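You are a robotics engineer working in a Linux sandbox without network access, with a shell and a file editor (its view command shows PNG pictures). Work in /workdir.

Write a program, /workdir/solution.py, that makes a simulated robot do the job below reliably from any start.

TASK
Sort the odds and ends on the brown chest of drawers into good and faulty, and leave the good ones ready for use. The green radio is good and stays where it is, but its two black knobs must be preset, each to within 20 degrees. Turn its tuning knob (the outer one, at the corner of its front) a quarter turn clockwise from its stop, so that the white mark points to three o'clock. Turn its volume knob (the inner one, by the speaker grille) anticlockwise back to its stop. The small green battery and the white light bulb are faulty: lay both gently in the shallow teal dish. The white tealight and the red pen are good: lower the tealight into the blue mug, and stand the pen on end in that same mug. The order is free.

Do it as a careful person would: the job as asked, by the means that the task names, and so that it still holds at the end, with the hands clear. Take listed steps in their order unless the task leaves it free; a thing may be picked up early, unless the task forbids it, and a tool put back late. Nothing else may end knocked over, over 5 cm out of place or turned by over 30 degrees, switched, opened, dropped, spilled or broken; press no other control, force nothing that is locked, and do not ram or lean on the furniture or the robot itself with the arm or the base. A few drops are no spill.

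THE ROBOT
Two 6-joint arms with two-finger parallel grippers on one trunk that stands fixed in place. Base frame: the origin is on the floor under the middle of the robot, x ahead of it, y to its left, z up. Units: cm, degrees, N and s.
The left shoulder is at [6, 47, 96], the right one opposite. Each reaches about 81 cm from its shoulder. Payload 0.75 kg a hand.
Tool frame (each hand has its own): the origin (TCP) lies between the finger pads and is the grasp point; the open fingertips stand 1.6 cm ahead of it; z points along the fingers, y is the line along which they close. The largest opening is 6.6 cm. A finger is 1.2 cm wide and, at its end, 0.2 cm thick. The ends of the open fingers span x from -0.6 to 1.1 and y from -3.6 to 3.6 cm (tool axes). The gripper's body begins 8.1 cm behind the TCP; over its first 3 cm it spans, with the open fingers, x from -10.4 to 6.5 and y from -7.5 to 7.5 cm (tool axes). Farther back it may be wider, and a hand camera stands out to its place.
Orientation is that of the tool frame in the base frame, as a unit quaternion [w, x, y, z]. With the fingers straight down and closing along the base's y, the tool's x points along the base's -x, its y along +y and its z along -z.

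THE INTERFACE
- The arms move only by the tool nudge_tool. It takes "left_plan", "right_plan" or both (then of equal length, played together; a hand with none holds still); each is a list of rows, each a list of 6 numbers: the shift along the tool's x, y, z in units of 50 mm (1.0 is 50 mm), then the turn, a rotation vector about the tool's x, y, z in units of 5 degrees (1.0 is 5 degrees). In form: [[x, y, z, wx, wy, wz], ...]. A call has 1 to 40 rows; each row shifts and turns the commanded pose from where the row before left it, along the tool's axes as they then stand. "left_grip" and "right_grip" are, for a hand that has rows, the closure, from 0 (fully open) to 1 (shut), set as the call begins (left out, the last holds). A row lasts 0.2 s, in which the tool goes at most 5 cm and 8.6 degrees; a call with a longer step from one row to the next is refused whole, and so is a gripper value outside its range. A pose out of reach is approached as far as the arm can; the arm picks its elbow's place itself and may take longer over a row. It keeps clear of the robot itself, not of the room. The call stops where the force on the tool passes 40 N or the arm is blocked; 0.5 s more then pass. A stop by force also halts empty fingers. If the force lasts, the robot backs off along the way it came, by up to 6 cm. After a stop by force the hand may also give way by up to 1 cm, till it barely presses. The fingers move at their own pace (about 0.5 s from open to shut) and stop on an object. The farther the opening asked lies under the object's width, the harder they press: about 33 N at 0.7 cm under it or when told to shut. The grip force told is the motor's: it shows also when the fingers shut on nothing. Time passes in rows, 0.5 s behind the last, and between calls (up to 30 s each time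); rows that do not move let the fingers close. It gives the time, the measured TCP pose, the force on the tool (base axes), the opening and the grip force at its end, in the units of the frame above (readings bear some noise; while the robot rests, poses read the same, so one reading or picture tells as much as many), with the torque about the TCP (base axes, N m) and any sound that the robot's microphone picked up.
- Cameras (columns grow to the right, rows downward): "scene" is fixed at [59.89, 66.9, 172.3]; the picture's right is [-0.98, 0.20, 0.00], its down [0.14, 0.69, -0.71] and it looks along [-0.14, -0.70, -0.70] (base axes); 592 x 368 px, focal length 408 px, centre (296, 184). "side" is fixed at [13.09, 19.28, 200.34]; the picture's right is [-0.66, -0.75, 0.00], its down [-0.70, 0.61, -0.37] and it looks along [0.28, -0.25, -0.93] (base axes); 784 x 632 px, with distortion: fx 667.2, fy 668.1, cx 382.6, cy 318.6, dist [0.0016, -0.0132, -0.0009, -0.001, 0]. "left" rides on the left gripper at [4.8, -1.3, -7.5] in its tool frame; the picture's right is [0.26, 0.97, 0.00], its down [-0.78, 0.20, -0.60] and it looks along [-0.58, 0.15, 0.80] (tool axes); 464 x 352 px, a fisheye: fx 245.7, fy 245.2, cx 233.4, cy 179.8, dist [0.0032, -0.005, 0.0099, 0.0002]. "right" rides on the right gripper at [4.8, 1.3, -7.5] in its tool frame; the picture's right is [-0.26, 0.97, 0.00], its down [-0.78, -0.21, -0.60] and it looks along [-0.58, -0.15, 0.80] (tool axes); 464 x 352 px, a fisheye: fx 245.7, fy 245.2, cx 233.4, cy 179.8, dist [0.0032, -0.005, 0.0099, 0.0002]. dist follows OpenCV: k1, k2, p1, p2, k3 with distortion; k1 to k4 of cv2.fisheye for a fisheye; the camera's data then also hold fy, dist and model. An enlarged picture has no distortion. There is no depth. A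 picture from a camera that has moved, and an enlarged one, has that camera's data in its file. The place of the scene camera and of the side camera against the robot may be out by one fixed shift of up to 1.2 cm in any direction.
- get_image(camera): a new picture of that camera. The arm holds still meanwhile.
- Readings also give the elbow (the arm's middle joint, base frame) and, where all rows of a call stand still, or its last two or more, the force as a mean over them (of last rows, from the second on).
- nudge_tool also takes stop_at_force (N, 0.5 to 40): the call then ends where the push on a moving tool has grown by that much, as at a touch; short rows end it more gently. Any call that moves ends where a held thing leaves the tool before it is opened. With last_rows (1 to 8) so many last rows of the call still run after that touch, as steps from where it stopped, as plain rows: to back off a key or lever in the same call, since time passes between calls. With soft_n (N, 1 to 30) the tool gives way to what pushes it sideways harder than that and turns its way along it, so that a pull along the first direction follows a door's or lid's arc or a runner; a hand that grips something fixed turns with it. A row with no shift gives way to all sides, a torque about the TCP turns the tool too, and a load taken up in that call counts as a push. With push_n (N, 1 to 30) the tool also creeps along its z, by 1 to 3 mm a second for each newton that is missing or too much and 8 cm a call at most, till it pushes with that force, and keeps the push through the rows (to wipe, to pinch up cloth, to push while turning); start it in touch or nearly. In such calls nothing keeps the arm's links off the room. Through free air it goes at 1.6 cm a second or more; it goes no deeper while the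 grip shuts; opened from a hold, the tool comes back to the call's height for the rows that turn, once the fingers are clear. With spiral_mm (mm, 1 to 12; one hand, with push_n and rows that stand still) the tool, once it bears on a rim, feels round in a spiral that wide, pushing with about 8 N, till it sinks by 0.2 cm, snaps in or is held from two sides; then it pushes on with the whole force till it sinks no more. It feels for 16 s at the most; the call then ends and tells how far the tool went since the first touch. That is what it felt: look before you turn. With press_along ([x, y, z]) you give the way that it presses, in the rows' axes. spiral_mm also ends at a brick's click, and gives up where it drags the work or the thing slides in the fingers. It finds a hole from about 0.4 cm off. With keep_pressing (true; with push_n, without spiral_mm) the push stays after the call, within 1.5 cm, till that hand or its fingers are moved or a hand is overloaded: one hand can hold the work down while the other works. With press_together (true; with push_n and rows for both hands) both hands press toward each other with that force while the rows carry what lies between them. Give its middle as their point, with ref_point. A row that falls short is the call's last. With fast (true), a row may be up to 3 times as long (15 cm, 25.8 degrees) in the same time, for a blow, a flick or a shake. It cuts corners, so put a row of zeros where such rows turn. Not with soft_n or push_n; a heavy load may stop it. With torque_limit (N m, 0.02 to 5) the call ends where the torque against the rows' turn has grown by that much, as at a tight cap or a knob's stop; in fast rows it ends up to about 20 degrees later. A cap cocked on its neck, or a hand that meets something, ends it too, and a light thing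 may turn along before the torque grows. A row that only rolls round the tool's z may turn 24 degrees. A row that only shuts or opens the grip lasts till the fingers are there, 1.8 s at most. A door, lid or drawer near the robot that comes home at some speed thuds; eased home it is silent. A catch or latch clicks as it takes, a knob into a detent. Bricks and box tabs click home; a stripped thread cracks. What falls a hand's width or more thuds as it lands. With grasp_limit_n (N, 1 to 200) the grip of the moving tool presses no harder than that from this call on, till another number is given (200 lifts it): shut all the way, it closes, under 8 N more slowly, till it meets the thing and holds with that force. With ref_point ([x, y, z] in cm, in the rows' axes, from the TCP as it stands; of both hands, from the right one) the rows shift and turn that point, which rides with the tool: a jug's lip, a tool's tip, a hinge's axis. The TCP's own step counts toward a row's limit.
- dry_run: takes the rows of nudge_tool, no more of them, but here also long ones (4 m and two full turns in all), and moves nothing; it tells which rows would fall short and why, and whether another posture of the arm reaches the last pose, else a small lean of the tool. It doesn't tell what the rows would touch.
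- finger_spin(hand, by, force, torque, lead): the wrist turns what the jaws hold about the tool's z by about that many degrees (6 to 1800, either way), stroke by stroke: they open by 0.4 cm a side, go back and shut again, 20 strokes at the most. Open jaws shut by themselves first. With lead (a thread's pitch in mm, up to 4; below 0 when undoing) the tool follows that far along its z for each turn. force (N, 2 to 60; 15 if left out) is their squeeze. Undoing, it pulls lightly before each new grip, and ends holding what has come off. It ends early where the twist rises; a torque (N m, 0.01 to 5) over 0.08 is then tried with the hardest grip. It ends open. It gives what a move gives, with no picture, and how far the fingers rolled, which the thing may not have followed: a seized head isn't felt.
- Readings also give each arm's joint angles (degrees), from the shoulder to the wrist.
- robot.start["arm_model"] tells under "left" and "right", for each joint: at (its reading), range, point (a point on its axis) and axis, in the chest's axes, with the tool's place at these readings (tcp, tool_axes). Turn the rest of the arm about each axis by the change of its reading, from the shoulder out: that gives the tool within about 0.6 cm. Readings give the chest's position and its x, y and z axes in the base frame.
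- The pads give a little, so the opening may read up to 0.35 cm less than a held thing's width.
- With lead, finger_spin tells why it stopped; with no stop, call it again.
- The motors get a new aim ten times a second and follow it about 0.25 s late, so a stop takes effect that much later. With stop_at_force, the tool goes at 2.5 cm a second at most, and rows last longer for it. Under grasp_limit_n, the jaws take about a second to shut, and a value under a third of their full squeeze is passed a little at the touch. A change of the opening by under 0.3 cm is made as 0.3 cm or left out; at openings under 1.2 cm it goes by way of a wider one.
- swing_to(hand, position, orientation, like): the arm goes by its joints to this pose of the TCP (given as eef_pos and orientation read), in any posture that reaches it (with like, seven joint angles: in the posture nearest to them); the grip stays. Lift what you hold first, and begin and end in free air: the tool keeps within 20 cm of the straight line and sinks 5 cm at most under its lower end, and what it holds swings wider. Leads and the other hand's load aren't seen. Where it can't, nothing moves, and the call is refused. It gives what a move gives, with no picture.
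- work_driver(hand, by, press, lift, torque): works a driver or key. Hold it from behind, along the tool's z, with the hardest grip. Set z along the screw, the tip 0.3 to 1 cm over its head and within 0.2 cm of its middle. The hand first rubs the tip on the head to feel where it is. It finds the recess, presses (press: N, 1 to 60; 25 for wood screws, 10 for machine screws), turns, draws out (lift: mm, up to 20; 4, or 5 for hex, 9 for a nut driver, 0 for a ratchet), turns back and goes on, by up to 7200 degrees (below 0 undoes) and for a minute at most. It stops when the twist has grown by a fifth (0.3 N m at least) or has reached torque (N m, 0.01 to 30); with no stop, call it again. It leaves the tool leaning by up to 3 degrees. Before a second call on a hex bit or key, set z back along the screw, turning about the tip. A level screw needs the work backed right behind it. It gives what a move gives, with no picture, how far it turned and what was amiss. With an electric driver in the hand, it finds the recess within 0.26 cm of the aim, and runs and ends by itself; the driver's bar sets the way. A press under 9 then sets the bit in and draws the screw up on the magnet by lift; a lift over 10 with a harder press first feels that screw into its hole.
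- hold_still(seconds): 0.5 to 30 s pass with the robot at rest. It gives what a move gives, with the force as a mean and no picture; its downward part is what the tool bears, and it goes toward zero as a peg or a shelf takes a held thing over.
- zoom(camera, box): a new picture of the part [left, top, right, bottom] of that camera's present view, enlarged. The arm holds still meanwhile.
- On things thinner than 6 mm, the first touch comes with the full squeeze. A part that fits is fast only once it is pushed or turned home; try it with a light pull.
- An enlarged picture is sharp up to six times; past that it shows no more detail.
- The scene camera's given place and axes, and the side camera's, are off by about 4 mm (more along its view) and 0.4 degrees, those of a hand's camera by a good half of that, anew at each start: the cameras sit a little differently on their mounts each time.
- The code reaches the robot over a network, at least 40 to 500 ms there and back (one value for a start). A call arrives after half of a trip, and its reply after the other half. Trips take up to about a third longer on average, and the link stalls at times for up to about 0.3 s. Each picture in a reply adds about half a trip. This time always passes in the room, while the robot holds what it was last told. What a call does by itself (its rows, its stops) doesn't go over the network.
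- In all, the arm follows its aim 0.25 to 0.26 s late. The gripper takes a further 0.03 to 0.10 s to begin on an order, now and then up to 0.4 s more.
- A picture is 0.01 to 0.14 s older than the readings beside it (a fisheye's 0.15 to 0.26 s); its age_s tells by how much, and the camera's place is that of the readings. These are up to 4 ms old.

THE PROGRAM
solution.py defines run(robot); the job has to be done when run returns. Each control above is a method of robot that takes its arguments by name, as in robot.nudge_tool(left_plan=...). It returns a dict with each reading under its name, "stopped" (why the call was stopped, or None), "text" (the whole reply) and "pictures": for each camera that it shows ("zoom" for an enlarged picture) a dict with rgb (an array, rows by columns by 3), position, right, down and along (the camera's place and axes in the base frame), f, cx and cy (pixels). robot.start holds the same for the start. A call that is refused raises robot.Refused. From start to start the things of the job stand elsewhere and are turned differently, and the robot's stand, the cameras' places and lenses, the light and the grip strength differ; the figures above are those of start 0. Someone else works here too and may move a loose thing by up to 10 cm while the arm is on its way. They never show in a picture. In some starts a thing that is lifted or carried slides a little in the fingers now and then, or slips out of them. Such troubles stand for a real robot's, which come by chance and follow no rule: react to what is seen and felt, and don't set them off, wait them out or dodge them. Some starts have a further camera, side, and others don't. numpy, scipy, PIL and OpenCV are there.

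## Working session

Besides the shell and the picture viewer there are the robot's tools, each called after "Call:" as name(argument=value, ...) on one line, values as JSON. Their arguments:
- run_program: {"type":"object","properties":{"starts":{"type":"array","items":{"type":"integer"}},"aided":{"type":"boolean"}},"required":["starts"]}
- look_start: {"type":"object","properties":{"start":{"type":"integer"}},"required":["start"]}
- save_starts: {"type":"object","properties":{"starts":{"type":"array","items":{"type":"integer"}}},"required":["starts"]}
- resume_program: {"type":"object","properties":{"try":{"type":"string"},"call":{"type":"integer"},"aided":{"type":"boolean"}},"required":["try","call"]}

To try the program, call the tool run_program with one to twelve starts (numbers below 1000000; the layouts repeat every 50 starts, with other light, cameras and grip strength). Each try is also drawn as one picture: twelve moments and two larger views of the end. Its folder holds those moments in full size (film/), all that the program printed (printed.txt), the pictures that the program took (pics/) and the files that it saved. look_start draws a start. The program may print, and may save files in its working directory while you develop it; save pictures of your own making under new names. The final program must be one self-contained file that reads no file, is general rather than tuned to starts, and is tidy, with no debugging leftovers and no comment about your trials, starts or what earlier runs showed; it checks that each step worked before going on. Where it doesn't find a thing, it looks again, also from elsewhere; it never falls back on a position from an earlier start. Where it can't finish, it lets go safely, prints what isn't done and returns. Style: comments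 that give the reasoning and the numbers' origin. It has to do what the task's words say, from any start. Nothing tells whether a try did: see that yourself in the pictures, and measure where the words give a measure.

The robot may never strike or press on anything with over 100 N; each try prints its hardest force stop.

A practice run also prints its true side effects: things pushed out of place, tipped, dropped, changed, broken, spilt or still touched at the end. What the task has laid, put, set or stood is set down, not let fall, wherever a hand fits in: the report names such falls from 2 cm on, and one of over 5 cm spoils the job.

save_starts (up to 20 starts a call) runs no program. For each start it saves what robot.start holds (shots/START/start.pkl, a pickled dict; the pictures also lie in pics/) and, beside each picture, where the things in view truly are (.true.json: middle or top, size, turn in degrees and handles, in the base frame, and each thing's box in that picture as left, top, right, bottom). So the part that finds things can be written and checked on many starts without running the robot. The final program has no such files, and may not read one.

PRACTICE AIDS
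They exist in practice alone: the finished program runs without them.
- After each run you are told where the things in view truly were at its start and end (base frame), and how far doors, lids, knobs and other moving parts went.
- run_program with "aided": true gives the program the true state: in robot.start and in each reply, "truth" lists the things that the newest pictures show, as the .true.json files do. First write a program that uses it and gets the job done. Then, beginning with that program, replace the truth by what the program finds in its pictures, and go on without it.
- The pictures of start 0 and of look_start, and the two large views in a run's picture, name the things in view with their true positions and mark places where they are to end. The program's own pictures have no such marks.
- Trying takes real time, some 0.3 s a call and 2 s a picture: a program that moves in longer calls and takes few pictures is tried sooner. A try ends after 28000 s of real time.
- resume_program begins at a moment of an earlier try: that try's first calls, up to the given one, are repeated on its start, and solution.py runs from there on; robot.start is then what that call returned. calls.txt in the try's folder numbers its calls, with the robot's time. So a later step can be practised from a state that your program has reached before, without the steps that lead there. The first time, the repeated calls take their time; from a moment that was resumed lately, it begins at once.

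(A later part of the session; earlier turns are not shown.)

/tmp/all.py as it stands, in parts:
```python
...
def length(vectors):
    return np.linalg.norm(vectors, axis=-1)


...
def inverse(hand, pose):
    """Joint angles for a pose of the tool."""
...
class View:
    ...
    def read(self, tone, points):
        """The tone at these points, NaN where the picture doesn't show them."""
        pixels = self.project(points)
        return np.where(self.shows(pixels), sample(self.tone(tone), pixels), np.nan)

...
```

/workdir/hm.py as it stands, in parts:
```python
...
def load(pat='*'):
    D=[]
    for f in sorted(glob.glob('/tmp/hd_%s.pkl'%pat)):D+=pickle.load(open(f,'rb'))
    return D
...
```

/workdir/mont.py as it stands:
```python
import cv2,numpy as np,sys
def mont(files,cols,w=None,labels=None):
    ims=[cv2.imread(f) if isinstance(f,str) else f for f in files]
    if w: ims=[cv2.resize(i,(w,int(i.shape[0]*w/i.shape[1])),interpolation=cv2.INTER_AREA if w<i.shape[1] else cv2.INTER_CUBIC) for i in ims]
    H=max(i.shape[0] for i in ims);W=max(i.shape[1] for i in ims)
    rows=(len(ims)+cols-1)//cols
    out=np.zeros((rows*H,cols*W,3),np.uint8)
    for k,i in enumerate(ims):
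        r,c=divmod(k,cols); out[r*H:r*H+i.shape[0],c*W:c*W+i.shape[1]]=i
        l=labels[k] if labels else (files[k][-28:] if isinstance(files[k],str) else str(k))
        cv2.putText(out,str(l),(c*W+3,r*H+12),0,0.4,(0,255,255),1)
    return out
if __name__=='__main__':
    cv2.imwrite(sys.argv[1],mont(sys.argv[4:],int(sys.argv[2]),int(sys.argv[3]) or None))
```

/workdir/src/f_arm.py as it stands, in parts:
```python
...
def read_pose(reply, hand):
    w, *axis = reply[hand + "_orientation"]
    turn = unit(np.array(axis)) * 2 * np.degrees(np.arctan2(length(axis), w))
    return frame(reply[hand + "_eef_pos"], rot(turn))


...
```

Call:
run_program(starts=[79,75,76,72,403,408,77,127], aided=true)

```text
start 79: the program ran to its end; ended at 456 s after 203 calls; force stops 0; side effects: none; picture: runs/026_start79/film.png
truly, at the start (base frame, cm): radio tuning knob middle [53.1, -2.9, 91.6], turned to 0.0 degrees (shut 0.0, open 270.0); radio volume knob middle [53.1, 1.8, 91.6], turned to 90.0 degrees (shut 0.0, open 270.0); aa battery middle [41.8, -13.5, 86.7], turned 150.0 degrees; teal dish middle [54.9, -21.4, 87.6], turned -18.0 degrees; light bulb middle [32.1, -23.4, 88.9], turned -96.0 degrees; tealight middle [40.8, 1.7, 86.8], turned 25.0 degrees; mug middle [61.3, 33.3, 90.7], turned 49.0 degrees; pen middle [34.0, 12.6, 86.5], turned -117.0 degrees; mug top [60.1, 31.9, 86.7], turned 49.0 degrees; coaster middle [36.0, 36.0, 86.3], turned 0.0 degrees; radio middle [58.2, 7.0, 95.6], turned -90.0 degrees
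truly, at the end (base frame, cm): radio tuning knob middle [52.6, -2.9, 91.6], turned to 90.0 degrees (shut 0.0, open 270.0); radio volume knob middle [52.7, 1.8, 91.6], turned to 0.4 degrees (shut 0.0, open 270.0); aa battery middle [53.3, -19.5, 87.3], turned -136.0 degrees; teal dish middle [54.9, -21.4, 87.6], turned -18.0 degrees; light bulb middle [56.4, -21.5, 89.5], turned -107.0 degrees; tealight middle [60.6, 31.2, 87.5], turned 72.0 degrees; mug middle [61.3, 33.2, 90.7], turned 49.0 degrees; pen middle [58.0, 33.4, 93.7], turned -35.0 degrees; coaster middle [36.0, 36.0, 86.3], turned 0.0 degrees; teaspoon middle [40.0, -53.0, 80.7], turned 10.0 degrees; dial middle [62.0, -52.0, 84.8], turned to 0.0 degrees (shut 0.0, open 355.0)
truly, parts that move: radio tuning knob turns from 0 (shut) to 270 (open) degrees: 0 at the start, 0 to 90.1 on the way, 90 at the end; radio volume knob turns from 0 (shut) to 270 (open) degrees: 90 at the start, 0.4 to 91.3 on the way, 0.4 at the end; dial turns from 0 (shut) to 355 (open) degrees: 0 at the start, 0 to 0 on the way, 0 at the end; top chest drawer slides from 0 (shut) to 333 (open) mm: 0 at the start, 0 to 0 on the way, 0 at the end
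All done.
 204 calls, cpu 26

start 75: the program ran to its end; ended at 492 s after 217 calls; force stops 0; side effects: none; picture: runs/026_start75/film.png
truly, at the start (base frame, cm): radio tuning knob middle [53.1, -7.9, 91.6], turned to 0.0 degrees (shut 0.0, open 270.0); radio volume knob middle [53.1, -3.2, 91.6], turned to 90.0 degrees (shut 0.0, open 270.0); aa battery middle [34.5, -10.0, 86.7], turned 175.0 degrees; teal dish middle [57.4, -34.7, 87.6], turned 98.0 degrees; light bulb middle [33.3, -18.9, 88.9], turned 35.0 degrees; tealight middle [34.8, -3.2, 86.8], turned 114.0 degrees; mug middle [60.2, 25.6, 90.7], turned 1.0 degrees; pen middle [42.2, 7.7, 86.5], turned 128.0 degrees; mug top [58.4, 25.6, 86.7], turned 1.0 degrees; coaster middle [36.0, 31.0, 86.3], turned 0.0 degrees; radio middle [58.2, 2.0, 95.6], turned -90.0 degrees; top chest drawer middle [42.9, -2.0, 73.2], slid to 0.0 (shut 0.0, open 33.3)
truly, at the end (base frame, cm): radio tuning knob middle [53.2, -7.8, 91.6], turned to 90.1 degrees (shut 0.0, open 270.0); radio volume knob middle [53.2, -3.2, 91.6], turned to -0.0 degrees (shut 0.0, open 270.0); aa battery middle [56.6, -37.8, 87.3], turned 165.0 degrees; teal dish middle [57.4, -34.7, 87.6], turned 98.0 degrees; light bulb middle [57.9, -34.1, 89.5], turned 135.0 degrees; tealight middle [59.4, 25.5, 87.5], turned 175.0 degrees; mug middle [60.2, 25.6, 90.7], turned 1.0 degrees; pen middle [55.6, 25.5, 93.7], turned 177.0 degrees; mug top [58.4, 25.6, 86.7], turned 1.0 degrees; coaster middle [36.0, 31.0, 86.3], turned 0.0 degrees; teaspoon middle [40.0, -58.0, 80.7], turned 10.0 degrees
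truly, parts that move: radio tuning knob turns from 0 (shut) to 270 (open) degrees: 0 at the start, 0 to 90.6 on the way, 90.1 at the end; radio volume knob turns from 0 (shut) to 270 (open) degrees: 90 at the start, -0 to 90.3 on the way, -0 at the end; top chest drawer slides from 0 (shut) to 333 (open) mm: 0 at the start, 0 to 0 on the way, 0 at the end; dial turns from 0 (shut) to 355 (open) degrees: 0 at the start, 0 to 0 on the way, 0 at the end; second chest drawer slides from 0 (shut) to 333 (open) mm: 0 at the start, 0 to 0 on the way, 0 at the end
All done.
 218 calls, cpu 23

start 76: the program ran to its end; ended at 458 s after 199 calls; force stops 1, the hardest at 40 N; side effects: none; picture: runs/026_start76/film.png
truly, at the start (base frame, cm): radio tuning knob middle [53.1, -2.9, 91.6], turned to 0.0 degrees (shut 0.0, open 270.0); radio volume knob middle [53.1, 1.8, 91.6], turned to 90.0 degrees (shut 0.0, open 270.0); aa battery middle [30.7, -8.1, 86.7], turned 123.0 degrees; teal dish middle [55.8, -18.4, 87.6], turned -7.0 degrees; light bulb middle [31.6, -25.7, 88.9], turned -18.0 degrees; tealight middle [38.4, 4.5, 86.8], turned 11.0 degrees; mug middle [48.8, 26.0, 90.7], turned 0.0 degrees; pen middle [44.8, 10.9, 86.5], turned 18.0 degrees; mug top [47.0, 26.0, 86.7], turned 0.0 degrees; coaster middle [36.0, 36.0, 86.3], turned 0.0 degrees; radio middle [58.2, 7.0, 95.6], turned -90.0 degrees
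truly, at the end (base frame, cm): radio tuning knob middle [53.8, -2.9, 91.6], turned to 89.7 degrees (shut 0.0, open 270.0); radio volume knob middle [53.7, 1.8, 91.6], turned to 0.0 degrees (shut 0.0, open 270.0); aa battery middle [52.4, -18.9, 87.3], turned 90.0 degrees; teal dish middle [55.8, -18.4, 87.6], turned -7.0 degrees; light bulb middle [56.6, -17.8, 89.5], turned -63.0 degrees; tealight middle [46.6, 26.3, 87.5], turned 28.0 degrees; mug middle [48.8, 26.0, 90.7], turned 0.0 degrees; pen middle [46.8, 26.7, 92.6], turned -67.0 degrees; mug top [47.0, 26.0, 86.7], turned 0.0 degrees; coaster middle [36.0, 36.0, 86.3], turned 0.0 degrees; teaspoon middle [40.0, -53.0, 80.7], turned 10.0 degrees; dial middle [62.0, -52.0, 84.8], turned to 0.0 degrees (shut 0.0, open 355.0)
truly, parts that move: radio tuning knob turns from 0 (shut) to 270 (open) degrees: 0 at the start, 0 to 90.4 on the way, 89.7 at the end; radio volume knob turns from 0 (shut) to 270 (open) degrees: 90 at the start, 0 to 91.9 on the way, 0 at the end; top chest drawer slides from 0 (shut) to 333 (open) mm: 0 at the start, 0 to 0 on the way, 0 at the end; dial turns from 0 (shut) to 355 (open) degrees: 0 at the start, 0 to 0 on the way, 0 at the end
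All done.
 200 calls, cpu 26

start 72: the program ran to its end; ended at 408 s after 197 calls; force stops 0; side effects: none; picture: runs/026_start72/film.png
truly, at the start (base frame, cm): radio tuning knob middle [53.1, -7.9, 91.6], turned to 0.0 degrees (shut 0.0, open 270.0); radio volume knob middle [53.1, -3.2, 91.6], turned to 90.0 degrees (shut 0.0, open 270.0); aa battery middle [39.2, -20.1, 86.7], turned -7.0 degrees; teal dish middle [55.3, -31.7, 87.6], turned 3.0 degrees; light bulb middle [38.8, -27.6, 88.9], turned 0.0 degrees; tealight middle [47.3, 5.0, 86.8], turned -32.0 degrees; mug middle [48.4, 29.2, 90.7], turned -69.0 degrees; pen middle [34.3, 12.2, 86.5], turned 142.0 degrees; mug top [47.8, 30.9, 86.7], turned -69.0 degrees; coaster middle [36.0, 31.0, 86.3], turned 0.0 degrees; radio middle [58.2, 2.0, 95.6], turned -90.0 degrees; top chest drawer middle [42.9, -2.0, 73.2], slid to 0.0 (shut 0.0, open 33.3)
truly, at the end (base frame, cm): radio tuning knob middle [53.1, -7.9, 91.6], turned to 89.8 degrees (shut 0.0, open 270.0); radio volume knob middle [53.1, -3.2, 91.6], turned to 0.2 degrees (shut 0.0, open 270.0); aa battery middle [53.4, -33.5, 87.3], turned -30.0 degrees; teal dish middle [55.3, -31.7, 87.6], turned 3.0 degrees; light bulb middle [55.2, -30.9, 89.5], turned -17.0 degrees; tealight middle [47.3, 31.6, 87.5], turned 74.0 degrees; mug middle [48.4, 29.2, 90.7], turned -69.0 degrees; pen middle [49.9, 29.0, 93.7], turned -38.0 degrees; mug top [47.8, 30.9, 86.7], turned -69.0 degrees; coaster middle [36.0, 31.0, 86.3], turned 0.0 degrees; teaspoon middle [40.0, -58.0, 80.7], turned 10.0 degrees
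truly, parts that move: radio tuning knob turns from 0 (shut) to 270 (open) degrees: 0 at the start, 0 to 90.4 on the way, 89.8 at the end; radio volume knob turns from 0 (shut) to 270 (open) degrees: 90 at the start, 0.2 to 96.2 on the way, 0.2 at the end; top chest drawer slides from 0 (shut) to 333 (open) mm: 0 at the start, 0 to 0 on the way, 0 at the end; dial turns from 0 (shut) to 355 (open) degrees: 0 at the start, 0 to 0 on the way, 0 at the end; second chest drawer slides from 0 (shut) to 333 (open) mm: 0 at the start, 0 to 0 on the way, 0 at the end
All done.
 198 calls, cpu 24

start 403: the program ran to its end; ended at 516 s after 207 calls; force stops 0; side effects: none; picture: runs/026_start403/film.png
truly, at the start (base frame, cm): radio tuning knob middle [53.1, -7.9, 91.6], turned to 0.0 degrees (shut 0.0, open 270.0); radio volume knob middle [53.1, -3.2, 91.6], turned to 90.0 degrees (shut 0.0, open 270.0); aa battery middle [40.8, -11.0, 86.7], turned 136.0 degrees; teal dish middle [59.1, -26.4, 87.6], turned -15.0 degrees; light bulb middle [36.8, -35.2, 88.9], turned 96.0 degrees; tealight middle [39.2, -2.7, 86.8], turned 77.0 degrees; mug middle [46.7, 17.3, 90.7], turned -83.0 degrees; pen middle [37.2, 10.2, 86.5], turned -111.0 degrees; mug top [46.5, 19.1, 86.7], turned -83.0 degrees; coaster middle [36.0, 31.0, 86.3], turned 0.0 degrees; radio middle [58.2, 2.0, 95.6], turned -90.0 degrees; radio cord middle [66.9, -13.0, 90.1]; radio plug middle [67.0, -13.0, 88.1], turned 0.0 degrees
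truly, at the end (base frame, cm): radio tuning knob middle [53.1, -7.9, 91.6], turned to 89.9 degrees (shut 0.0, open 270.0); radio volume knob middle [53.1, -3.2, 91.6], turned to 0.0 degrees (shut 0.0, open 270.0); aa battery middle [57.6, -27.8, 87.3], turned -30.0 degrees; teal dish middle [59.1, -26.4, 87.6], turned -15.0 degrees; light bulb middle [60.7, -25.5, 89.5], turned 119.0 degrees; tealight middle [47.0, 18.4, 87.5], turned 84.0 degrees; mug middle [46.7, 17.3, 90.7], turned -83.0 degrees; pen middle [44.6, 21.2, 93.7], turned 125.0 degrees; mug top [46.5, 19.1, 86.7], turned -83.0 degrees; coaster middle [36.0, 31.0, 86.3], turned 0.0 degrees; teaspoon middle [40.0, -58.0, 80.7], turned 10.0 degrees
truly, parts that move: radio tuning knob turns from 0 (shut) to 270 (open) degrees: 0 at the start, 0 to 89.9 on the way, 89.9 at the end; radio volume knob turns from 0 (shut) to 270 (open) degrees: 90 at the start, 0 to 90.8 on the way, 0 at the end; top chest drawer slides from 0 (shut) to 333 (open) mm: 0 at the start, 0 to 0 on the way, 0 at the end; dial turns from 0 (shut) to 355 (open) degrees: 0 at the start, 0 to 0 on the way, 0 at the end
All done.
 208 calls, cpu 36

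start 408: the program ran to its end; ended at 415 s after 199 calls; force stops 0; side effects: none; picture: runs/026_start408/film.png
truly, at the start (base frame, cm): radio tuning knob middle [53.1, -7.9, 91.6], turned to 0.0 degrees (shut 0.0, open 270.0); radio volume knob middle [53.1, -3.2, 91.6], turned to 90.0 degrees (shut 0.0, open 270.0); aa battery middle [46.4, -6.9, 86.7], turned 53.0 degrees; teal dish middle [56.3, -29.8, 87.6], turned -83.0 degrees; light bulb middle [33.3, -35.5, 88.9], turned 5.0 degrees; tealight middle [34.9, -0.9, 86.8], turned -164.0 degrees; mug middle [51.1, 29.3, 90.7], turned 134.0 degrees; pen middle [48.2, 18.7, 86.5], turned -170.0 degrees; mug top [52.3, 28.0, 86.7], turned 134.0 degrees; coaster middle [36.0, 31.0, 86.3], turned 0.0 degrees; teaspoon middle [40.0, -58.0, 80.7], turned 10.0 degrees; radio middle [58.2, 2.0, 95.6], turned -90.0 degrees
truly, at the end (base frame, cm): radio tuning knob middle [54.0, -7.8, 91.6], turned to 89.8 degrees (shut 0.0, open 270.0); radio volume knob middle [53.9, -3.1, 91.6], turned to 0.0 degrees (shut 0.0, open 270.0); aa battery middle [56.1, -33.2, 87.3], turned 1.0 degrees; teal dish middle [56.4, -29.7, 87.6], turned -83.0 degrees; light bulb middle [55.9, -29.2, 89.5], turned 27.0 degrees; tealight middle [51.9, 27.4, 87.5], turned -137.0 degrees; mug middle [51.1, 29.3, 90.7], turned 134.0 degrees; pen middle [54.6, 29.6, 93.7], turned 54.0 degrees; coaster middle [36.0, 31.0, 86.3], turned 0.0 degrees; teaspoon middle [40.0, -58.0, 80.7], turned 10.0 degrees
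truly, parts that move: radio tuning knob turns from 0 (shut) to 270 (open) degrees: 0 at the start, 0 to 89.8 on the way, 89.8 at the end; radio volume knob turns from 0 (shut) to 270 (open) degrees: 90 at the start, -0 to 92.4 on the way, 0 at the end; top chest drawer slides from 0 (shut) to 333 (open) mm: 0 at the start, 0 to 0 on the way, 0 at the end; dial turns from 0 (shut) to 355 (open) degrees: 0 at the start, 0 to 0 on the way, 0 at the end; second chest drawer slides from 0 (shut) to 333 (open) mm: 0 at the start, 0 to 0 on the way, 0 at the end
All done.
 200 calls, cpu 24

start 77: the program ran to its end; ended at 446 s after 206 calls; force stops 0; side effects: none; picture: runs/026_start77/film.png
truly, at the start (base frame, cm): radio tuning knob middle [58.1, -7.9, 91.6], turned to 0.0 degrees (shut 0.0, open 270.0); radio volume knob middle [58.1, -3.2, 91.6], turned to 90.0 degrees (shut 0.0, open 270.0); aa battery middle [46.2, -2.9, 86.7], turned -5.0 degrees; teal dish middle [63.2, -34.5, 87.6], turned 157.0 degrees; light bulb middle [37.3, -20.0, 88.9], turned -68.0 degrees; tealight middle [36.3, -6.9, 86.8], turned 146.0 degrees; mug middle [57.4, 30.5, 90.7], turned 141.0 degrees; pen middle [46.6, 7.6, 86.5], turned 20.0 degrees; mug top [58.8, 29.4, 86.7], turned 141.0 degrees; coaster middle [41.0, 31.0, 86.3], turned 0.0 degrees; radio middle [63.2, 2.0, 95.6], turned -90.0 degrees
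truly, at the end (base frame, cm): radio tuning knob middle [58.0, -7.9, 91.6], turned to 89.9 degrees (shut 0.0, open 270.0); radio volume knob middle [58.1, -3.2, 91.6], turned to 0.7 degrees (shut 0.0, open 270.0); aa battery middle [64.0, -31.9, 87.3], turned -30.0 degrees; teal dish middle [63.2, -34.5, 87.6], turned 157.0 degrees; light bulb middle [62.8, -35.3, 89.5], turned 149.0 degrees; tealight middle [59.1, 28.7, 87.5], turned 147.0 degrees; mug middle [57.4, 30.5, 90.7], turned 141.0 degrees; pen middle [56.8, 31.2, 93.7], turned -44.0 degrees; mug top [58.8, 29.4, 86.7], turned 141.0 degrees; coaster middle [41.0, 31.0, 86.3], turned 0.0 degrees; teaspoon middle [45.0, -58.0, 80.7], turned 10.0 degrees
truly, parts that move: radio tuning knob turns from 0 (shut) to 270 (open) degrees: 0 at the start, 0 to 90.7 on the way, 89.9 at the end; radio volume knob turns from 0 (shut) to 270 (open) degrees: 90 at the start, 0.7 to 90.4 on the way, 0.7 at the end; top chest drawer slides from 0 (shut) to 333 (open) mm: 0 at the start, 0 to 0 on the way, 0 at the end; second chest drawer slides from 0 (shut) to 333 (open) mm: 0 at the start, 0 to 0 on the way, 0 at the end; dial turns from 0 (shut) to 355 (open) degrees: 0 at the start, 0 to 0 on the way, 0 at the end
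All done.
 207 calls, cpu 26

start 127: the program ran to its end; ended at 425 s after 197 calls; force stops 0; side effects: none; picture: runs/026_start127/film.png
truly, at the start (base frame, cm): radio tuning knob middle [58.1, -7.9, 91.6], turned to 0.0 degrees (shut 0.0, open 270.0); radio volume knob middle [58.1, -3.2, 91.6], turned to 90.0 degrees (shut 0.0, open 270.0); aa battery middle [46.2, -2.9, 86.7], turned -5.0 degrees; teal dish middle [63.2, -34.5, 87.6], turned 157.0 degrees; light bulb middle [37.3, -20.0, 88.9], turned -68.0 degrees; tealight middle [36.3, -6.9, 86.8], turned 146.0 degrees; mug middle [57.4, 30.5, 90.7], turned 141.0 degrees; pen middle [46.6, 7.6, 86.5], turned 20.0 degrees; mug top [58.8, 29.4, 86.7], turned 141.0 degrees; coaster middle [41.0, 31.0, 86.3], turned 0.0 degrees; radio middle [63.2, 2.0, 95.6], turned -90.0 degrees
truly, at the end (base frame, cm): radio tuning knob middle [58.1, -7.9, 91.6], turned to 89.9 degrees (shut 0.0, open 270.0); radio volume knob middle [58.1, -3.2, 91.6], turned to 0.0 degrees (shut 0.0, open 270.0); aa battery middle [64.3, -31.8, 87.3], turned -30.0 degrees; teal dish middle [63.2, -34.5, 87.6], turned 157.0 degrees; light bulb middle [62.8, -35.3, 89.5], turned 149.0 degrees; tealight middle [59.1, 28.6, 87.5], turned 164.0 degrees; mug middle [57.4, 30.5, 90.7], turned 141.0 degrees; pen middle [56.6, 31.1, 93.7], turned -41.0 degrees; mug top [58.8, 29.4, 86.7], turned 141.0 degrees; coaster middle [41.0, 31.0, 86.3], turned 0.0 degrees; teaspoon middle [45.0, -58.0, 80.7], turned 10.0 degrees
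truly, parts that move: radio tuning knob turns from 0 (shut) to 270 (open) degrees: 0 at the start, 0 to 90.5 on the way, 89.9 at the end; radio volume knob turns from 0 (shut) to 270 (open) degrees: 90 at the start, -0 to 90 on the way, 0 at the end; top chest drawer slides from 0 (shut) to 333 (open) mm: 0 at the start, 0 to 0 on the way, 0 at the end; second chest drawer slides from 0 (shut) to 333 (open) mm: 0 at the start, 0 to 0 on the way, 0 at the end; dial turns from 0 (shut) to 355 (open) degrees: 0 at the start, 0 to 0 on the way, 0 at the end
All done.
 198 calls, cpu 25
```

```bash
cd /workdir; cat runs/026_start76/debug.txt | tail -75; grep -n -i "stop" runs/026_start76/calls.txt | head; cat ph3.py | head -30
```

```text
#18 transfer ['battery']
#18 pick ['battery']
#33 set_down ['right', 'dish']
#44 release ['right', 'dish']
#48 transfer ['bulb']
#48 pick ['bulb']
#57 set_down ['right', 'dish']
#66 release ['right', 'dish']
#70 transfer ['tealight']
#70 pick ['tealight']
#83 set_down ['left', 'mug']
#96 release ['left', 'mug']
#98 seen_in_mug ['tealight']
#100 preset_knobs []
#102 stroke ['tuning', 52.0]
#121 stroke ['tuning', 35.05283942997178]
#134 stroke ['volume', -52.0]
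#147 stroke ['volume', -41.56578700781354]
#160 transfer ['pen']
#160 pick ['pen']
#176 set_down ['left', 'mug']
#190 release ['left', 'mug']
#192 seen_in_mug ['pen']
# area 4.42
#194 transfer ['battery']
#197 transfer ['bulb']
All done.
exec(open('dev.py').read())
rows=[]
for d in sorted(glob.glob('runs/0[12]*')):
    if not os.path.exists(d+'/log.pkl'):continue
    L=pickle.load(open(d+'/log.pkl','rb'))
    for i,(n,a,r) in enumerate(L):
        if n!='nudge_tool' or isinstance(r,str):continue
        h='left' if 'left_plan' in a else 'right'
        j=inverse(h,read_pose(r,h));F=np.array(r[h+'_ft_force'])
        st=bool(r['stopped'] and 'force' in r['stopped'])
        rows.append((j[2],j[4],length(F),st,len(a[h+'_plan'])))
        if st:print(d[5:],i,h,j.round(),F,len(a[h+'_plan']),r['stopped'][:17])
R=np.array(rows)
for lo,hi in zip([20,33,36,39,42,45,48,52,56,62,70,90],[33,36,39,42,45,48,52,56,62,70,90,170]):
    m=(R[:,0]>=lo)&(R[:,0]<hi)
    if m.any():print(lo,hi,m.sum(),np.percentile(R[m,2],[50,90,99,100]).round(),R[m,3].sum())
```

View /workdir/runs/026_start76/film.png

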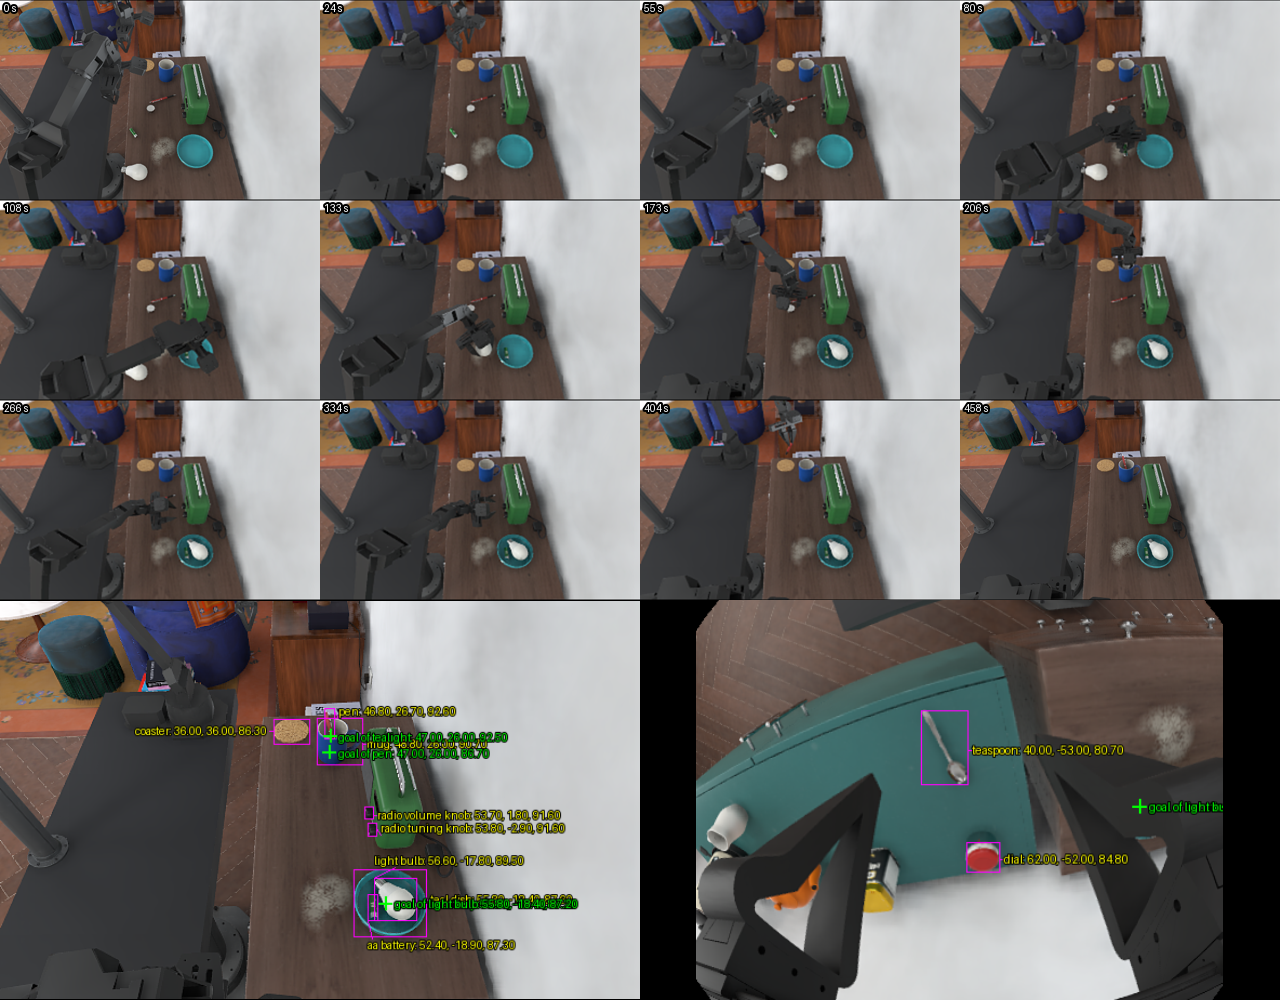

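```bash
cd /workdir; sed -i "s#runs/0\[12\]\*#runs/026*#" ph3.py; python3 ph3.py | head -3; cat mv.py | head -20; python3 mv.py 026_start76 183 193; python3 rp.py 026_start76 176 194
```

```text
026_start76 112 right [ 58.  57.  44. -62.  75.  57.] [ -6.6 -11.6  -1.2] 5 stopped in row 5 
33 36 2 [14. 20. 22. 22.] 0.0
36 39 4 [30. 30. 30. 30.] 0.0
# when did things move (truth), and where was the hand
exec(open('dev.py').read())
for run in sys.argv[1:]:
    d=glob.glob(f'runs/{run}*')[0];L=pickle.load(open(d+'/log.pkl','rb'));last={};out=[];P={}
    for i,(n,a,r) in enumerate(L):
        if isinstance(r,str):out.append(f'{i} REFUSED {r[:80]}');continue
        for h in HANDS:
            if h+'_eef_pos' in r:P[h]=(np.array(r[h+'_eef_pos']),r[h+'_grasp_force'])
        heard=[l for l in r.get('text','').split('\n') if l.startswith('heard')]
        if heard and 'click' not in heard[0] or r.get('stopped'):out.append(f'{i} {heard} {r.get("stopped")}')
        for t in r.get('truth',[]):
            if 'centre' not in t or 'moves' in t or t['name'] in('radio cord',):continue
            c=np.array(t['centre']);nm=t['name']
            if nm in last and length(c-last[nm][0])>.35:
                near=min(HANDS,key=lambda h:length(P[h][0]-last[nm][0]))
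                if not(max(P[h][1] for h in HANDS)>5 and nm in('aa battery','light bulb','tealight','pen') and min(length(P[h][0]-c) for h in HANDS)<6):
                    out.append(f'{last[nm][1]}-{i} {nm} {last[nm][0]}+{(c-last[nm][0]).round(1)} tilt {t.get("tilt")} hand {P[near][0].round()}')
            last[nm]=(c,i)
    print(d,*out,sep='\n  ')
runs/026_start76
  43-44 aa battery [ 52.9 -18.9  87.3]+[-0.4  0.   0. ] tilt 36 hand [ 53. -18.  88.]
  95-96 tealight [46.9 26.  93.9]+[-0.3  0.3 -6.4] tilt 0 hand [47. 26. 95.]
  112 [] stopped in row 5 (right hand): the force on the tool passed its limit at 40 N (the readings are from after the stop); the commanded pose is now the measured one
  189-190 pen [48.7 23.8 93.8]+[ 0.4  0.3 -0.1] tilt 86 hand [49. 24. 98.]
  190-191 pen [49.1 24.1 93.7]+[-2.3  2.6 -1.1] tilt 115 hand [ 46.  29. 103.]
176 le  
178 le mug 0.3 -0.0 
182 le batt 0.3 0.5 | bulb 0.3 -0.0 | dish 0.3 -0.1 | radi -0.2 -0.0 
183 sc batt 0.4 0.5 | bulb 0.3 0.0 | coas 0.3 -0.1 | dish 0.3 -0.1 | mug 0.2 -0.1 
184 si batt 0.4 0.5 | bulb 0.3 0.0 | dish 0.3 -0.0 | mug 0.3 -0.1 | radi -0.2 -0.0 
186 le batt 0.4 0.5 | bulb 0.3 0.0 | dish 0.3 -0.0 | mug 0.3 -0.1 | radi -0.2 -0.0 
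193 le batt 0.4 0.5 | bulb 0.3 0.0 | coas 0.4 -0.1 | dish 0.4 -0.0 | mug 0.3 -0.1 | radi -0.1 -0.0 
Traceback (most recent call last):
  File "/workdir/mv.py", line 4, in <module>
    d=glob.glob(f'runs/{run}*')[0];L=pickle.load(open(d+'/log.pkl','rb'));last={};out=[];P={}
      ~~~~~~~~~~~~~~~~~~~~~~~~~^^^
IndexError: list index out of range
```

View /workdir/v/o0.png

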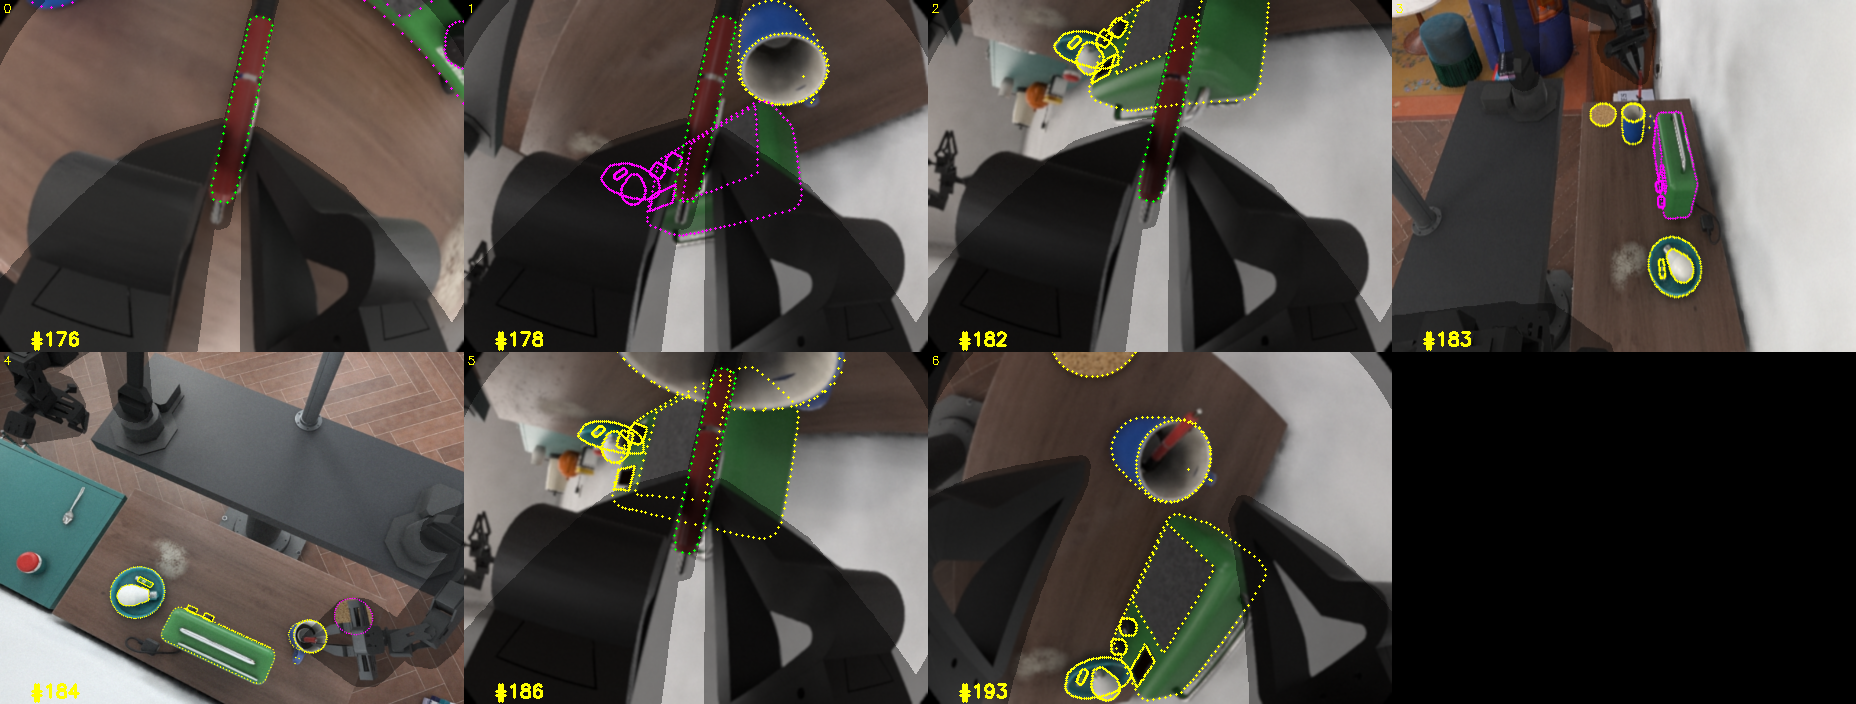

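```bash
cd /workdir; cat > pl.py <<'E'
exec(open('dev.py').read())
import re
for d in sorted(glob.glob('runs/0[12]*')):
    if d[5:8]<sys.argv[1] or not os.path.exists(d+'/log.pkl') or not os.path.exists(d+'/debug.txt'):continue
    L=pickle.load(open(d+'/log.pkl','rb'));t=open(d+'/debug.txt').read()
    k=[int(x) for x in re.findall(r"#(\d+) release \['\w+', 'mug'\]",t)]
    if len(k)<2 or 'truth' not in L[0][2]:continue
    k=k[-1];o=[]
    def T(i,n):
        for j in range(i,0,-1):
            if isinstance(L[j][2],dict):
                for t in L[j][2].get('truth',[]):
                    if t['name']==n:return t
    h='left' if 'left_plan' in L[k][1] else 'right'
    m=T(len(L)-1,'mug top');m=np.array(m.get('centre',m.get('top')))
    p=T(len(L)-1,'pen');p0=T(k-1,'pen')
    print(d[5:],'end z %.1f'%p['centre'][2],'r %.1f'%length((p['centre']-m)[:2]),'before z %.1f r %.1f'%(p0['centre'][2],length((p0['centre']-m)[:2])),
      [(len(L[i][1][h+'_plan']),L[i][2][h+'_ft_force'][2]) for i in range(k-4,k+1) if L[i][0]=='nudge_tool' and h+'_plan' in L[i][1]])
E
python3 pl.py 019
```

```text
Traceback (most recent call last):
  File "/workdir/pl.py", line 15, in <module>
    m=T(len(L)-1,'mug top');m=np.array(m.get('centre',m.get('top')))
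                                       ^^^^^
AttributeError: 'NoneType' object has no attribute 'get'
```

```bash
cd /workdir; grep -n "def truths" -A14 dev.py; python3 - <<'E'
import pickle
L=pickle.load(open('runs/026_start76/log.pkl','rb'))
for t in L[193][2]['truth']:
    if 'mug' in t['name'] or t['name']=='pen':print(t)
E
```

```text
10:def truths(lst):
11-    o={}
12-    for t in lst:
13-        n=t['name']
14-        if n=='mug' and 'top' in t: o['mug']=np.array([*t['top'][:2],t['yaw']]);continue
15-        if 'centre' not in t: continue
16-        c=np.array(t['centre']);y=t.get('yaw',0)
17-        if n=='tealight' or n=='coaster':o[n]=np.r_[c[:2],0]
18-        if n=='teal dish':o['dish']=np.r_[c[:2],0]
19-        if n=='aa battery':o['battery']=np.r_[c[:2],y]
20-        if n=='pen':o['pen']=np.r_[(c-2.15*heading(y))[:2],y]
21-        if n=='light bulb':o['bulb']=np.r_[(c+2.32*heading(y))[:2],y]
22-        if n=='mug':o.setdefault('mug',np.r_[(c-1.85*heading(y))[:2],y])
23-        if 'tuning' in n:o['radio']=np.array([t['pivot'][0],t['pivot'][1]+9.9,0])
24-    return o
{'name': 'mug', 'centre': [48.8, 26.0, 90.7], 'size': [11.6, 7.8, 9.5], 'yaw': 0.0, 'tilt': 0, 'foot_top_z': [86.0, 95.5], 'handles': [[54.1, 26.0, 91.5]]}
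{'name': 'pen', 'centre': [46.8, 26.7, 92.6], 'size': [14.2, 1.2, 1.0], 'yaw': -67.0, 'tilt': 115, 'foot_top_z': [86.3, 98.8]}
{'name': 'mug', 'top': [47.0, 26.0, 86.7], 'size': [5.1, 5.1], 'yaw': 0.0}
```

```bash
cd /workdir; sed -i "s/m=T(len(L)-1,'mug top');m=np.array(m.get('centre',m.get('top')))/m=T(len(L)-1,'mug');m=np.r_[truths([m])['mug'][:2],0]/" pl.py; python3 pl.py 019
```

```text
019_start400 end z 93.7 r 2.6 before z 94.0 r 2.3 [(6, 6.6), (2, 4.3), (3, 5.1), (10, -3.4), (3, -3.2)]
019_start401 end z 93.8 r 2.9 before z 93.8 r 2.9 [(6, 7.2), (3, 7.3), (11, 3.7), (3, -0.1)]
019_start402 end z 93.7 r 2.7 before z 93.7 r 2.7 [(6, 5.2), (3, 5.9), (9, -1.0), (3, -2.2)]
019_start406 end z 92.6 r 1.2 before z 93.7 r 2.5 [(6, 3.1), (3, 4.9), (7, -0.3), (3, -0.9)]
019_start407 end z 93.7 r 2.7 before z 93.8 r 2.6 [(6, 4.9), (4, 5.8), (11, 0.7), (3, -0.9)]
019_start408 end z 93.7 r 2.6 before z 93.9 r 2.4 [(5, 4.9), (3, 5.1), (11, -4.7), (3, -6.1)]
019_start409 end z 93.6 r 2.5 before z 93.7 r 2.4 [(6, 6.1), (3, 5.0), (11, 0.3), (3, 0.3)]
019_start410 end z 93.7 r 2.7 before z 93.8 r 2.3 [(6, 6.2), (4, 9.2), (10, 6.1), (3, 3.2)]
020_start403 end z 93.6 r 2.6 before z 94.1 r 2.6 [(5, 0.2), (3, -2.8), (3, 0.7), (9, -1.0), (3, 2.0)]
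020_start404 end z 93.7 r 2.6 before z 93.7 r 2.7 [(6, 6.5), (4, 6.9), (8, -0.5), (3, -1.9)]
020_start405 end z 93.7 r 2.7 before z 93.7 r 2.5 [(6, 5.1), (4, 6.0), (7, -1.9), (3, -2.2)]
020_start413 end z 93.8 r 3.0 before z 93.7 r 3.0 [(6, 6.1), (2, 1.2), (4, 6.9), (10, 6.7), (3, 5.1)]
020_start414 end z 92.5 r 1.0 before z 93.7 r 2.7 [(6, 5.7), (4, 5.1), (8, 1.3), (3, 0.9)]
023_start27 end z 93.7 r 2.9 before z 93.8 r 2.4 [(6, 6.5), (4, 7.1), (9, 9.2), (3, 5.8)]
024_start27 end z 93.6 r 2.6 before z 93.7 r 2.0 [(2, -4.3), (2, -7.5), (4, 5.5), (5, 8.2), (3, 4.4)]
025_start461 end z 93.7 r 2.6 before z 93.7 r 2.3 [(6, 4.1), (4, 5.3), (8, -0.5), (3, -2.6)]
025_start462 end z 93.7 r 2.8 before z 93.8 r 2.6 [(5, 5.6), (3, 5.2), (7, -2.6), (3, -2.3)]
025_start70 end z 92.6 r 0.8 before z 94.1 r 2.4 [(3, -0.4), (2, -5.2), (5, 6.8), (11, -1.8), (3, -2.3)]
025_start71 end z 93.7 r 2.7 before z 93.7 r 2.5 [(6, 4.7), (4, 4.1), (7, -1.0), (3, -1.4)]
025_start72 end z 93.7 r 2.9 before z 93.8 r 2.6 [(6, 6.7), (4, 4.9), (9, -0.2), (3, 1.3)]
025_start73 end z 93.7 r 2.5 before z 93.8 r 2.3 [(5, 5.3), (4, 5.8), (11, -0.6), (3, -4.2)]
025_start74 end z 93.7 r 2.9 before z 93.8 r 2.5 [(6, 4.4), (3, 6.4), (12, -1.7), (3, -2.2)]
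025_start75 end z 93.7 r 2.8 before z 93.7 r 2.4 [(6, 4.2), (4, 4.8), (10, -2.1), (3, -2.5)]
025_start76 end z 93.8 r 2.9 before z 93.9 r 2.8 [(6, 5.3), (3, 5.0), (8, -7.9), (3, -1.9)]
025_start77 end z 93.7 r 2.9 before z 93.8 r 2.4 [(5, 6.3), (4, 8.2), (9, 9.5), (3, 5.1)]
025_start78 end z 93.6 r 2.7 before z 93.7 r 2.3 [(6, 4.3), (4, 4.9), (8, 5.3), (3, 4.0)]
025_start79 end z 93.7 r 2.6 before z 93.7 r 2.5 [(5, 4.1), (4, 2.2), (10, -1.1), (3, -3.2)]
026_start127 end z 93.7 r 2.8 before z 93.7 r 2.4 [(5, 6.1), (3, 5.3), (9, 8.2), (3, 4.8)]
026_start403 end z 93.7 r 2.8 before z 93.8 r 2.5 [(2, 3.8), (2, -8.9), (3, 5.6), (10, -4.5), (3, -4.2)]
026_start408 end z 93.7 r 2.8 before z 94.0 r 2.6 [(6, 5.1), (3, 4.5), (9, -2.7), (3, -0.8)]
026_start72 end z 93.7 r 2.9 before z 93.7 r 2.6 [(6, 5.4), (3, 4.8), (10, 0.4), (3, 0.9)]
026_start75 end z 93.7 r 2.8 before z 93.7 r 2.4 [(2, 4.2), (2, -0.1), (3, 4.5), (8, -1.7), (3, -2.7)]
026_start76 end z 92.6 r 0.7 before z 93.8 r 2.8 [(6, 6.1), (3, 6.6), (10, 0.1), (3, 0.1)]
026_start77 end z 93.7 r 2.8 before z 93.8 r 2.3 [(2, -4.1), (2, -2.3), (4, 5.3), (10, 7.2), (3, 5.1)]
026_start79 end z 93.7 r 2.6 before z 93.7 r 2.5 [(5, 4.5), (2, -0.9), (3, 5.1), (9, -3.4), (3, -3.8)]
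```

```bash
cd /workdir; cat > rk2.py <<'E'
exec(open('dev.py').read())
d=glob.glob(f'runs/{sys.argv[1]}*')[0];L=pickle.load(open(d+'/log.pkl','rb'));lo,hi=map(int,sys.argv[2:4]);last=None
for i in range(lo,hi):
    n,a,r=L[i]
    k=[t for t in r.get('truth',[]) if 'tuning' in t['name']]
    if n=='nudge_tool':
        h='left' if 'left_plan' in a else 'right'
        print(i,len(a[h+'_plan']),a.get(h+'_grip'),r[h+'_eef_pos'],r[h+'_ft_force'],r[h+'_width'],'%.0f'%inverse(h,read_pose(r,h))[2],k and k[0]['pivot'],(r['stopped'] or '')[:20])
    else:print(i,n,k and k[0]['pivot'])
E
python3 rk2.py 026_start76 102 160; grep stroke runs/026_start408/debug.txt
```

```text
102 38 0.0 [27.74, 47.21, 114.09] [11.7, -1.0, 7.6] 6.57 98 [53.9, -2.9, 91.6] 
103 40 0.40909090909090906 [47.49, -1.17, 96.6] [2.4, 5.2, 6.1] 3.91 48 [53.9, -2.9, 91.6] 
104 3 0.40909090909090906 [47.29, -1.58, 94.41] [1.4, 1.9, 4.9] 3.91 50 [53.9, -2.9, 91.6] 
105 get_image [53.9, -2.9, 91.6]
106 10 None [50.23, -2.59, 93.04] [-12.6, -19.0, 1.7] 3.91 48 [53.9, -2.9, 91.6] 
107 3 None [50.74, -2.71, 92.88] [-14.6, -27.4, 0.3] 3.91 46 [53.9, -2.9, 91.6] 
108 2 None [50.88, -3.35, 93.11] [16.4, 30.0, -3.7] 3.91 48 [53.9, -2.9, 91.6] 
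109 2 None [50.93, -3.21, 93.17] [-15.8, -25.4, -0.3] 3.91 47 [53.9, -2.9, 91.6] 
110 get_image [53.9, -2.9, 91.6]
111 4 None [51.9, -3.44, 92.47] [-16.4, -25.1, 1.4] 3.91 45 [53.9, -2.9, 91.6] 
112 5 None [52.62, -3.57, 91.98] [-6.6, -11.6, -1.2] 3.89 44 [54.0, -2.8, 91.6] stopped in row 5 (ri
113 3 None [52.67, -3.52, 91.98] [-11.4, -8.4, 4.9] 3.78 44 [54.0, -2.8, 91.6] 
114 3 1.0 [52.85, -3.3, 92.06] [-5.8, -2.6, 2.9] 2.69 43 [54.0, -2.8, 91.6] 
115 3 1.0 [52.85, -3.3, 92.06] [-5.4, -3.2, 2.7] 2.69 43 [54.0, -2.8, 91.6] 
116 23 None [53.4, -4.72, 92.39] [7.5, 14.2, -5.2] 2.69 80 [54.3, -2.7, 91.6] 
117 3 0.40909090909090906 [53.38, -4.73, 92.39] [-1.6, -2.9, -0.5] 3.89 80 [54.3, -2.7, 91.6] 
118 11 None [48.8, -5.71, 95.09] [12.2, 16.0, -5.7] 3.89 90 [54.3, -2.7, 91.6] 
119 20 0.0 [45.63, -0.97, 96.65] [-11.1, -26.4, -1.5] 6.59 51 [54.3, -2.7, 91.6] 
120 get_image [54.3, -2.7, 91.6]
121 9 0.40909090909090906 [48.32, -2.44, 94.44] [-0.5, 1.6, 3.7] 3.89 53 [54.3, -2.7, 91.6] 
122 get_image [54.3, -2.7, 91.6]
123 8 None [51.27, -3.15, 93.16] [-16.1, -23.9, 1.1] 3.89 49 [54.3, -2.7, 91.6] 
124 get_image [54.3, -2.7, 91.6]
125 4 None [52.29, -3.43, 92.64] [5.0, 10.9, 4.1] 3.89 49 [54.3, -2.7, 91.6] 
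126 5 None [53.11, -3.56, 91.97] [-18.7, -27.3, 0.1] 3.89 47 [54.3, -2.7, 91.6] 
127 3 1.0 [53.1, -3.45, 91.93] [-18.8, -24.3, 0.1] 2.71 46 [54.3, -2.8, 91.6] 
128 3 1.0 [53.11, -3.45, 91.92] [-16.5, -22.2, 1.3] 2.71 46 [54.3, -2.8, 91.6] 
129 18 None [53.41, -4.4, 92.28] [8.9, 18.5, -4.0] 2.71 72 [54.4, -2.8, 91.6] 
130 3 0.40909090909090906 [53.37, -4.41, 92.26] [-6.2, -6.9, -0.8] 3.91 72 [54.4, -2.8, 91.6] 
131 11 None [48.97, -4.9, 95.3] [12.6, 17.2, -4.2] 3.91 81 [54.4, -2.8, 91.6] 
132 17 0.0 [45.68, -0.98, 96.45] [-11.0, -26.8, -1.2] 6.59 50 [54.4, -2.8, 91.6] 
133 get_image [54.4, -2.8, 91.6]
134 24 0.40909090909090906 [48.77, -1.82, 93.84] [8.9, 19.0, -7.5] 3.91 88 [54.4, -2.8, 91.6] 
135 get_image [54.4, -2.8, 91.6]
136 8 None [51.61, -1.34, 92.78] [-11.6, -14.9, 2.9] 3.91 82 [54.4, -2.8, 91.6] 
137 get_image [54.4, -2.8, 91.6]
138 4 None [52.74, -1.0, 92.49] [-11.4, -15.0, 3.9] 3.91 80 [54.4, -2.8, 91.6] 
139 5 None [53.74, -0.32, 92.06] [-16.0, -16.1, 4.4] 3.91 76 [54.5, -2.8, 91.6] 
140 3 1.0 [53.83, -0.31, 91.91] [-12.8, -14.6, 5.9] 2.75 76 [54.5, -2.8, 91.6] 
141 3 1.0 [53.84, -0.3, 91.91] [-12.1, -13.5, 4.5] 2.75 76 [54.5, -2.8, 91.6] 
142 23 None [53.32, 0.76, 91.69] [-15.1, -28.1, 1.4] 2.73 42 [54.5, -2.8, 91.6] 
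143 3 0.40909090909090906 [53.31, 0.78, 91.69] [-3.8, -7.4, 0.0] 3.93 42 [54.5, -2.8, 91.6] 
144 12 None [48.39, 1.34, 94.14] [12.8, 23.8, -5.1] 3.93 51 [54.5, -2.8, 91.6] 
145 11 0.0 [45.57, -0.95, 96.08] [0.5, -3.2, -7.4] 6.59 50 [54.5, -2.8, 91.6] 
146 get_image [54.5, -2.8, 91.6]
147 22 0.40909090909090906 [49.26, -2.23, 94.37] [11.0, 17.1, -6.7] 3.91 89 [54.5, -2.8, 91.6] 
148 get_image [54.5, -2.8, 91.6]
149 8 None [51.81, -1.47, 93.16] [-12.8, -13.6, 1.7] 3.91 83 [54.5, -2.8, 91.6] 
150 get_image [54.5, -2.8, 91.6]
151 4 None [53.0, -0.96, 92.71] [-12.5, -14.6, 3.4] 3.91 80 [54.5, -2.8, 91.6] 
152 5 None [53.81, -0.18, 92.22] [-16.4, -15.1, 3.2] 3.91 77 [54.7, -2.9, 91.6] 
153 3 1.0 [53.99, -0.31, 91.99] [-11.0, -10.5, 3.8] 2.75 76 [54.7, -2.8, 91.6] 
154 3 1.0 [54.0, -0.3, 91.98] [-7.1, -6.2, 3.4] 2.75 76 [54.7, -2.8, 91.6] 
155 19 None [53.48, 0.66, 91.83] [-15.9, -27.3, 0.0] 2.75 47 [54.7, -2.8, 91.6] 
156 3 0.40909090909090906 [53.48, 0.67, 91.83] [-7.6, -11.9, -1.0] 3.84 46 [54.7, -2.8, 91.6] 
157 12 None [48.82, 0.6, 95.06] [15.1, 25.7, -3.2] 3.84 57 [54.7, -2.8, 91.6] 
158 11 0.0 [45.87, -3.33, 96.43] [11.9, 21.1, -2.2] 6.55 72 [54.7, -2.8, 91.6] 
159 get_image [54.7, -2.8, 91.6]
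#101 stroke ['tuning', 52.0]
#117 stroke ['tuning', 38.40520231225494]
#130 stroke ['volume', -52.0]
#144 stroke ['volume', -28.78259714815053]
```

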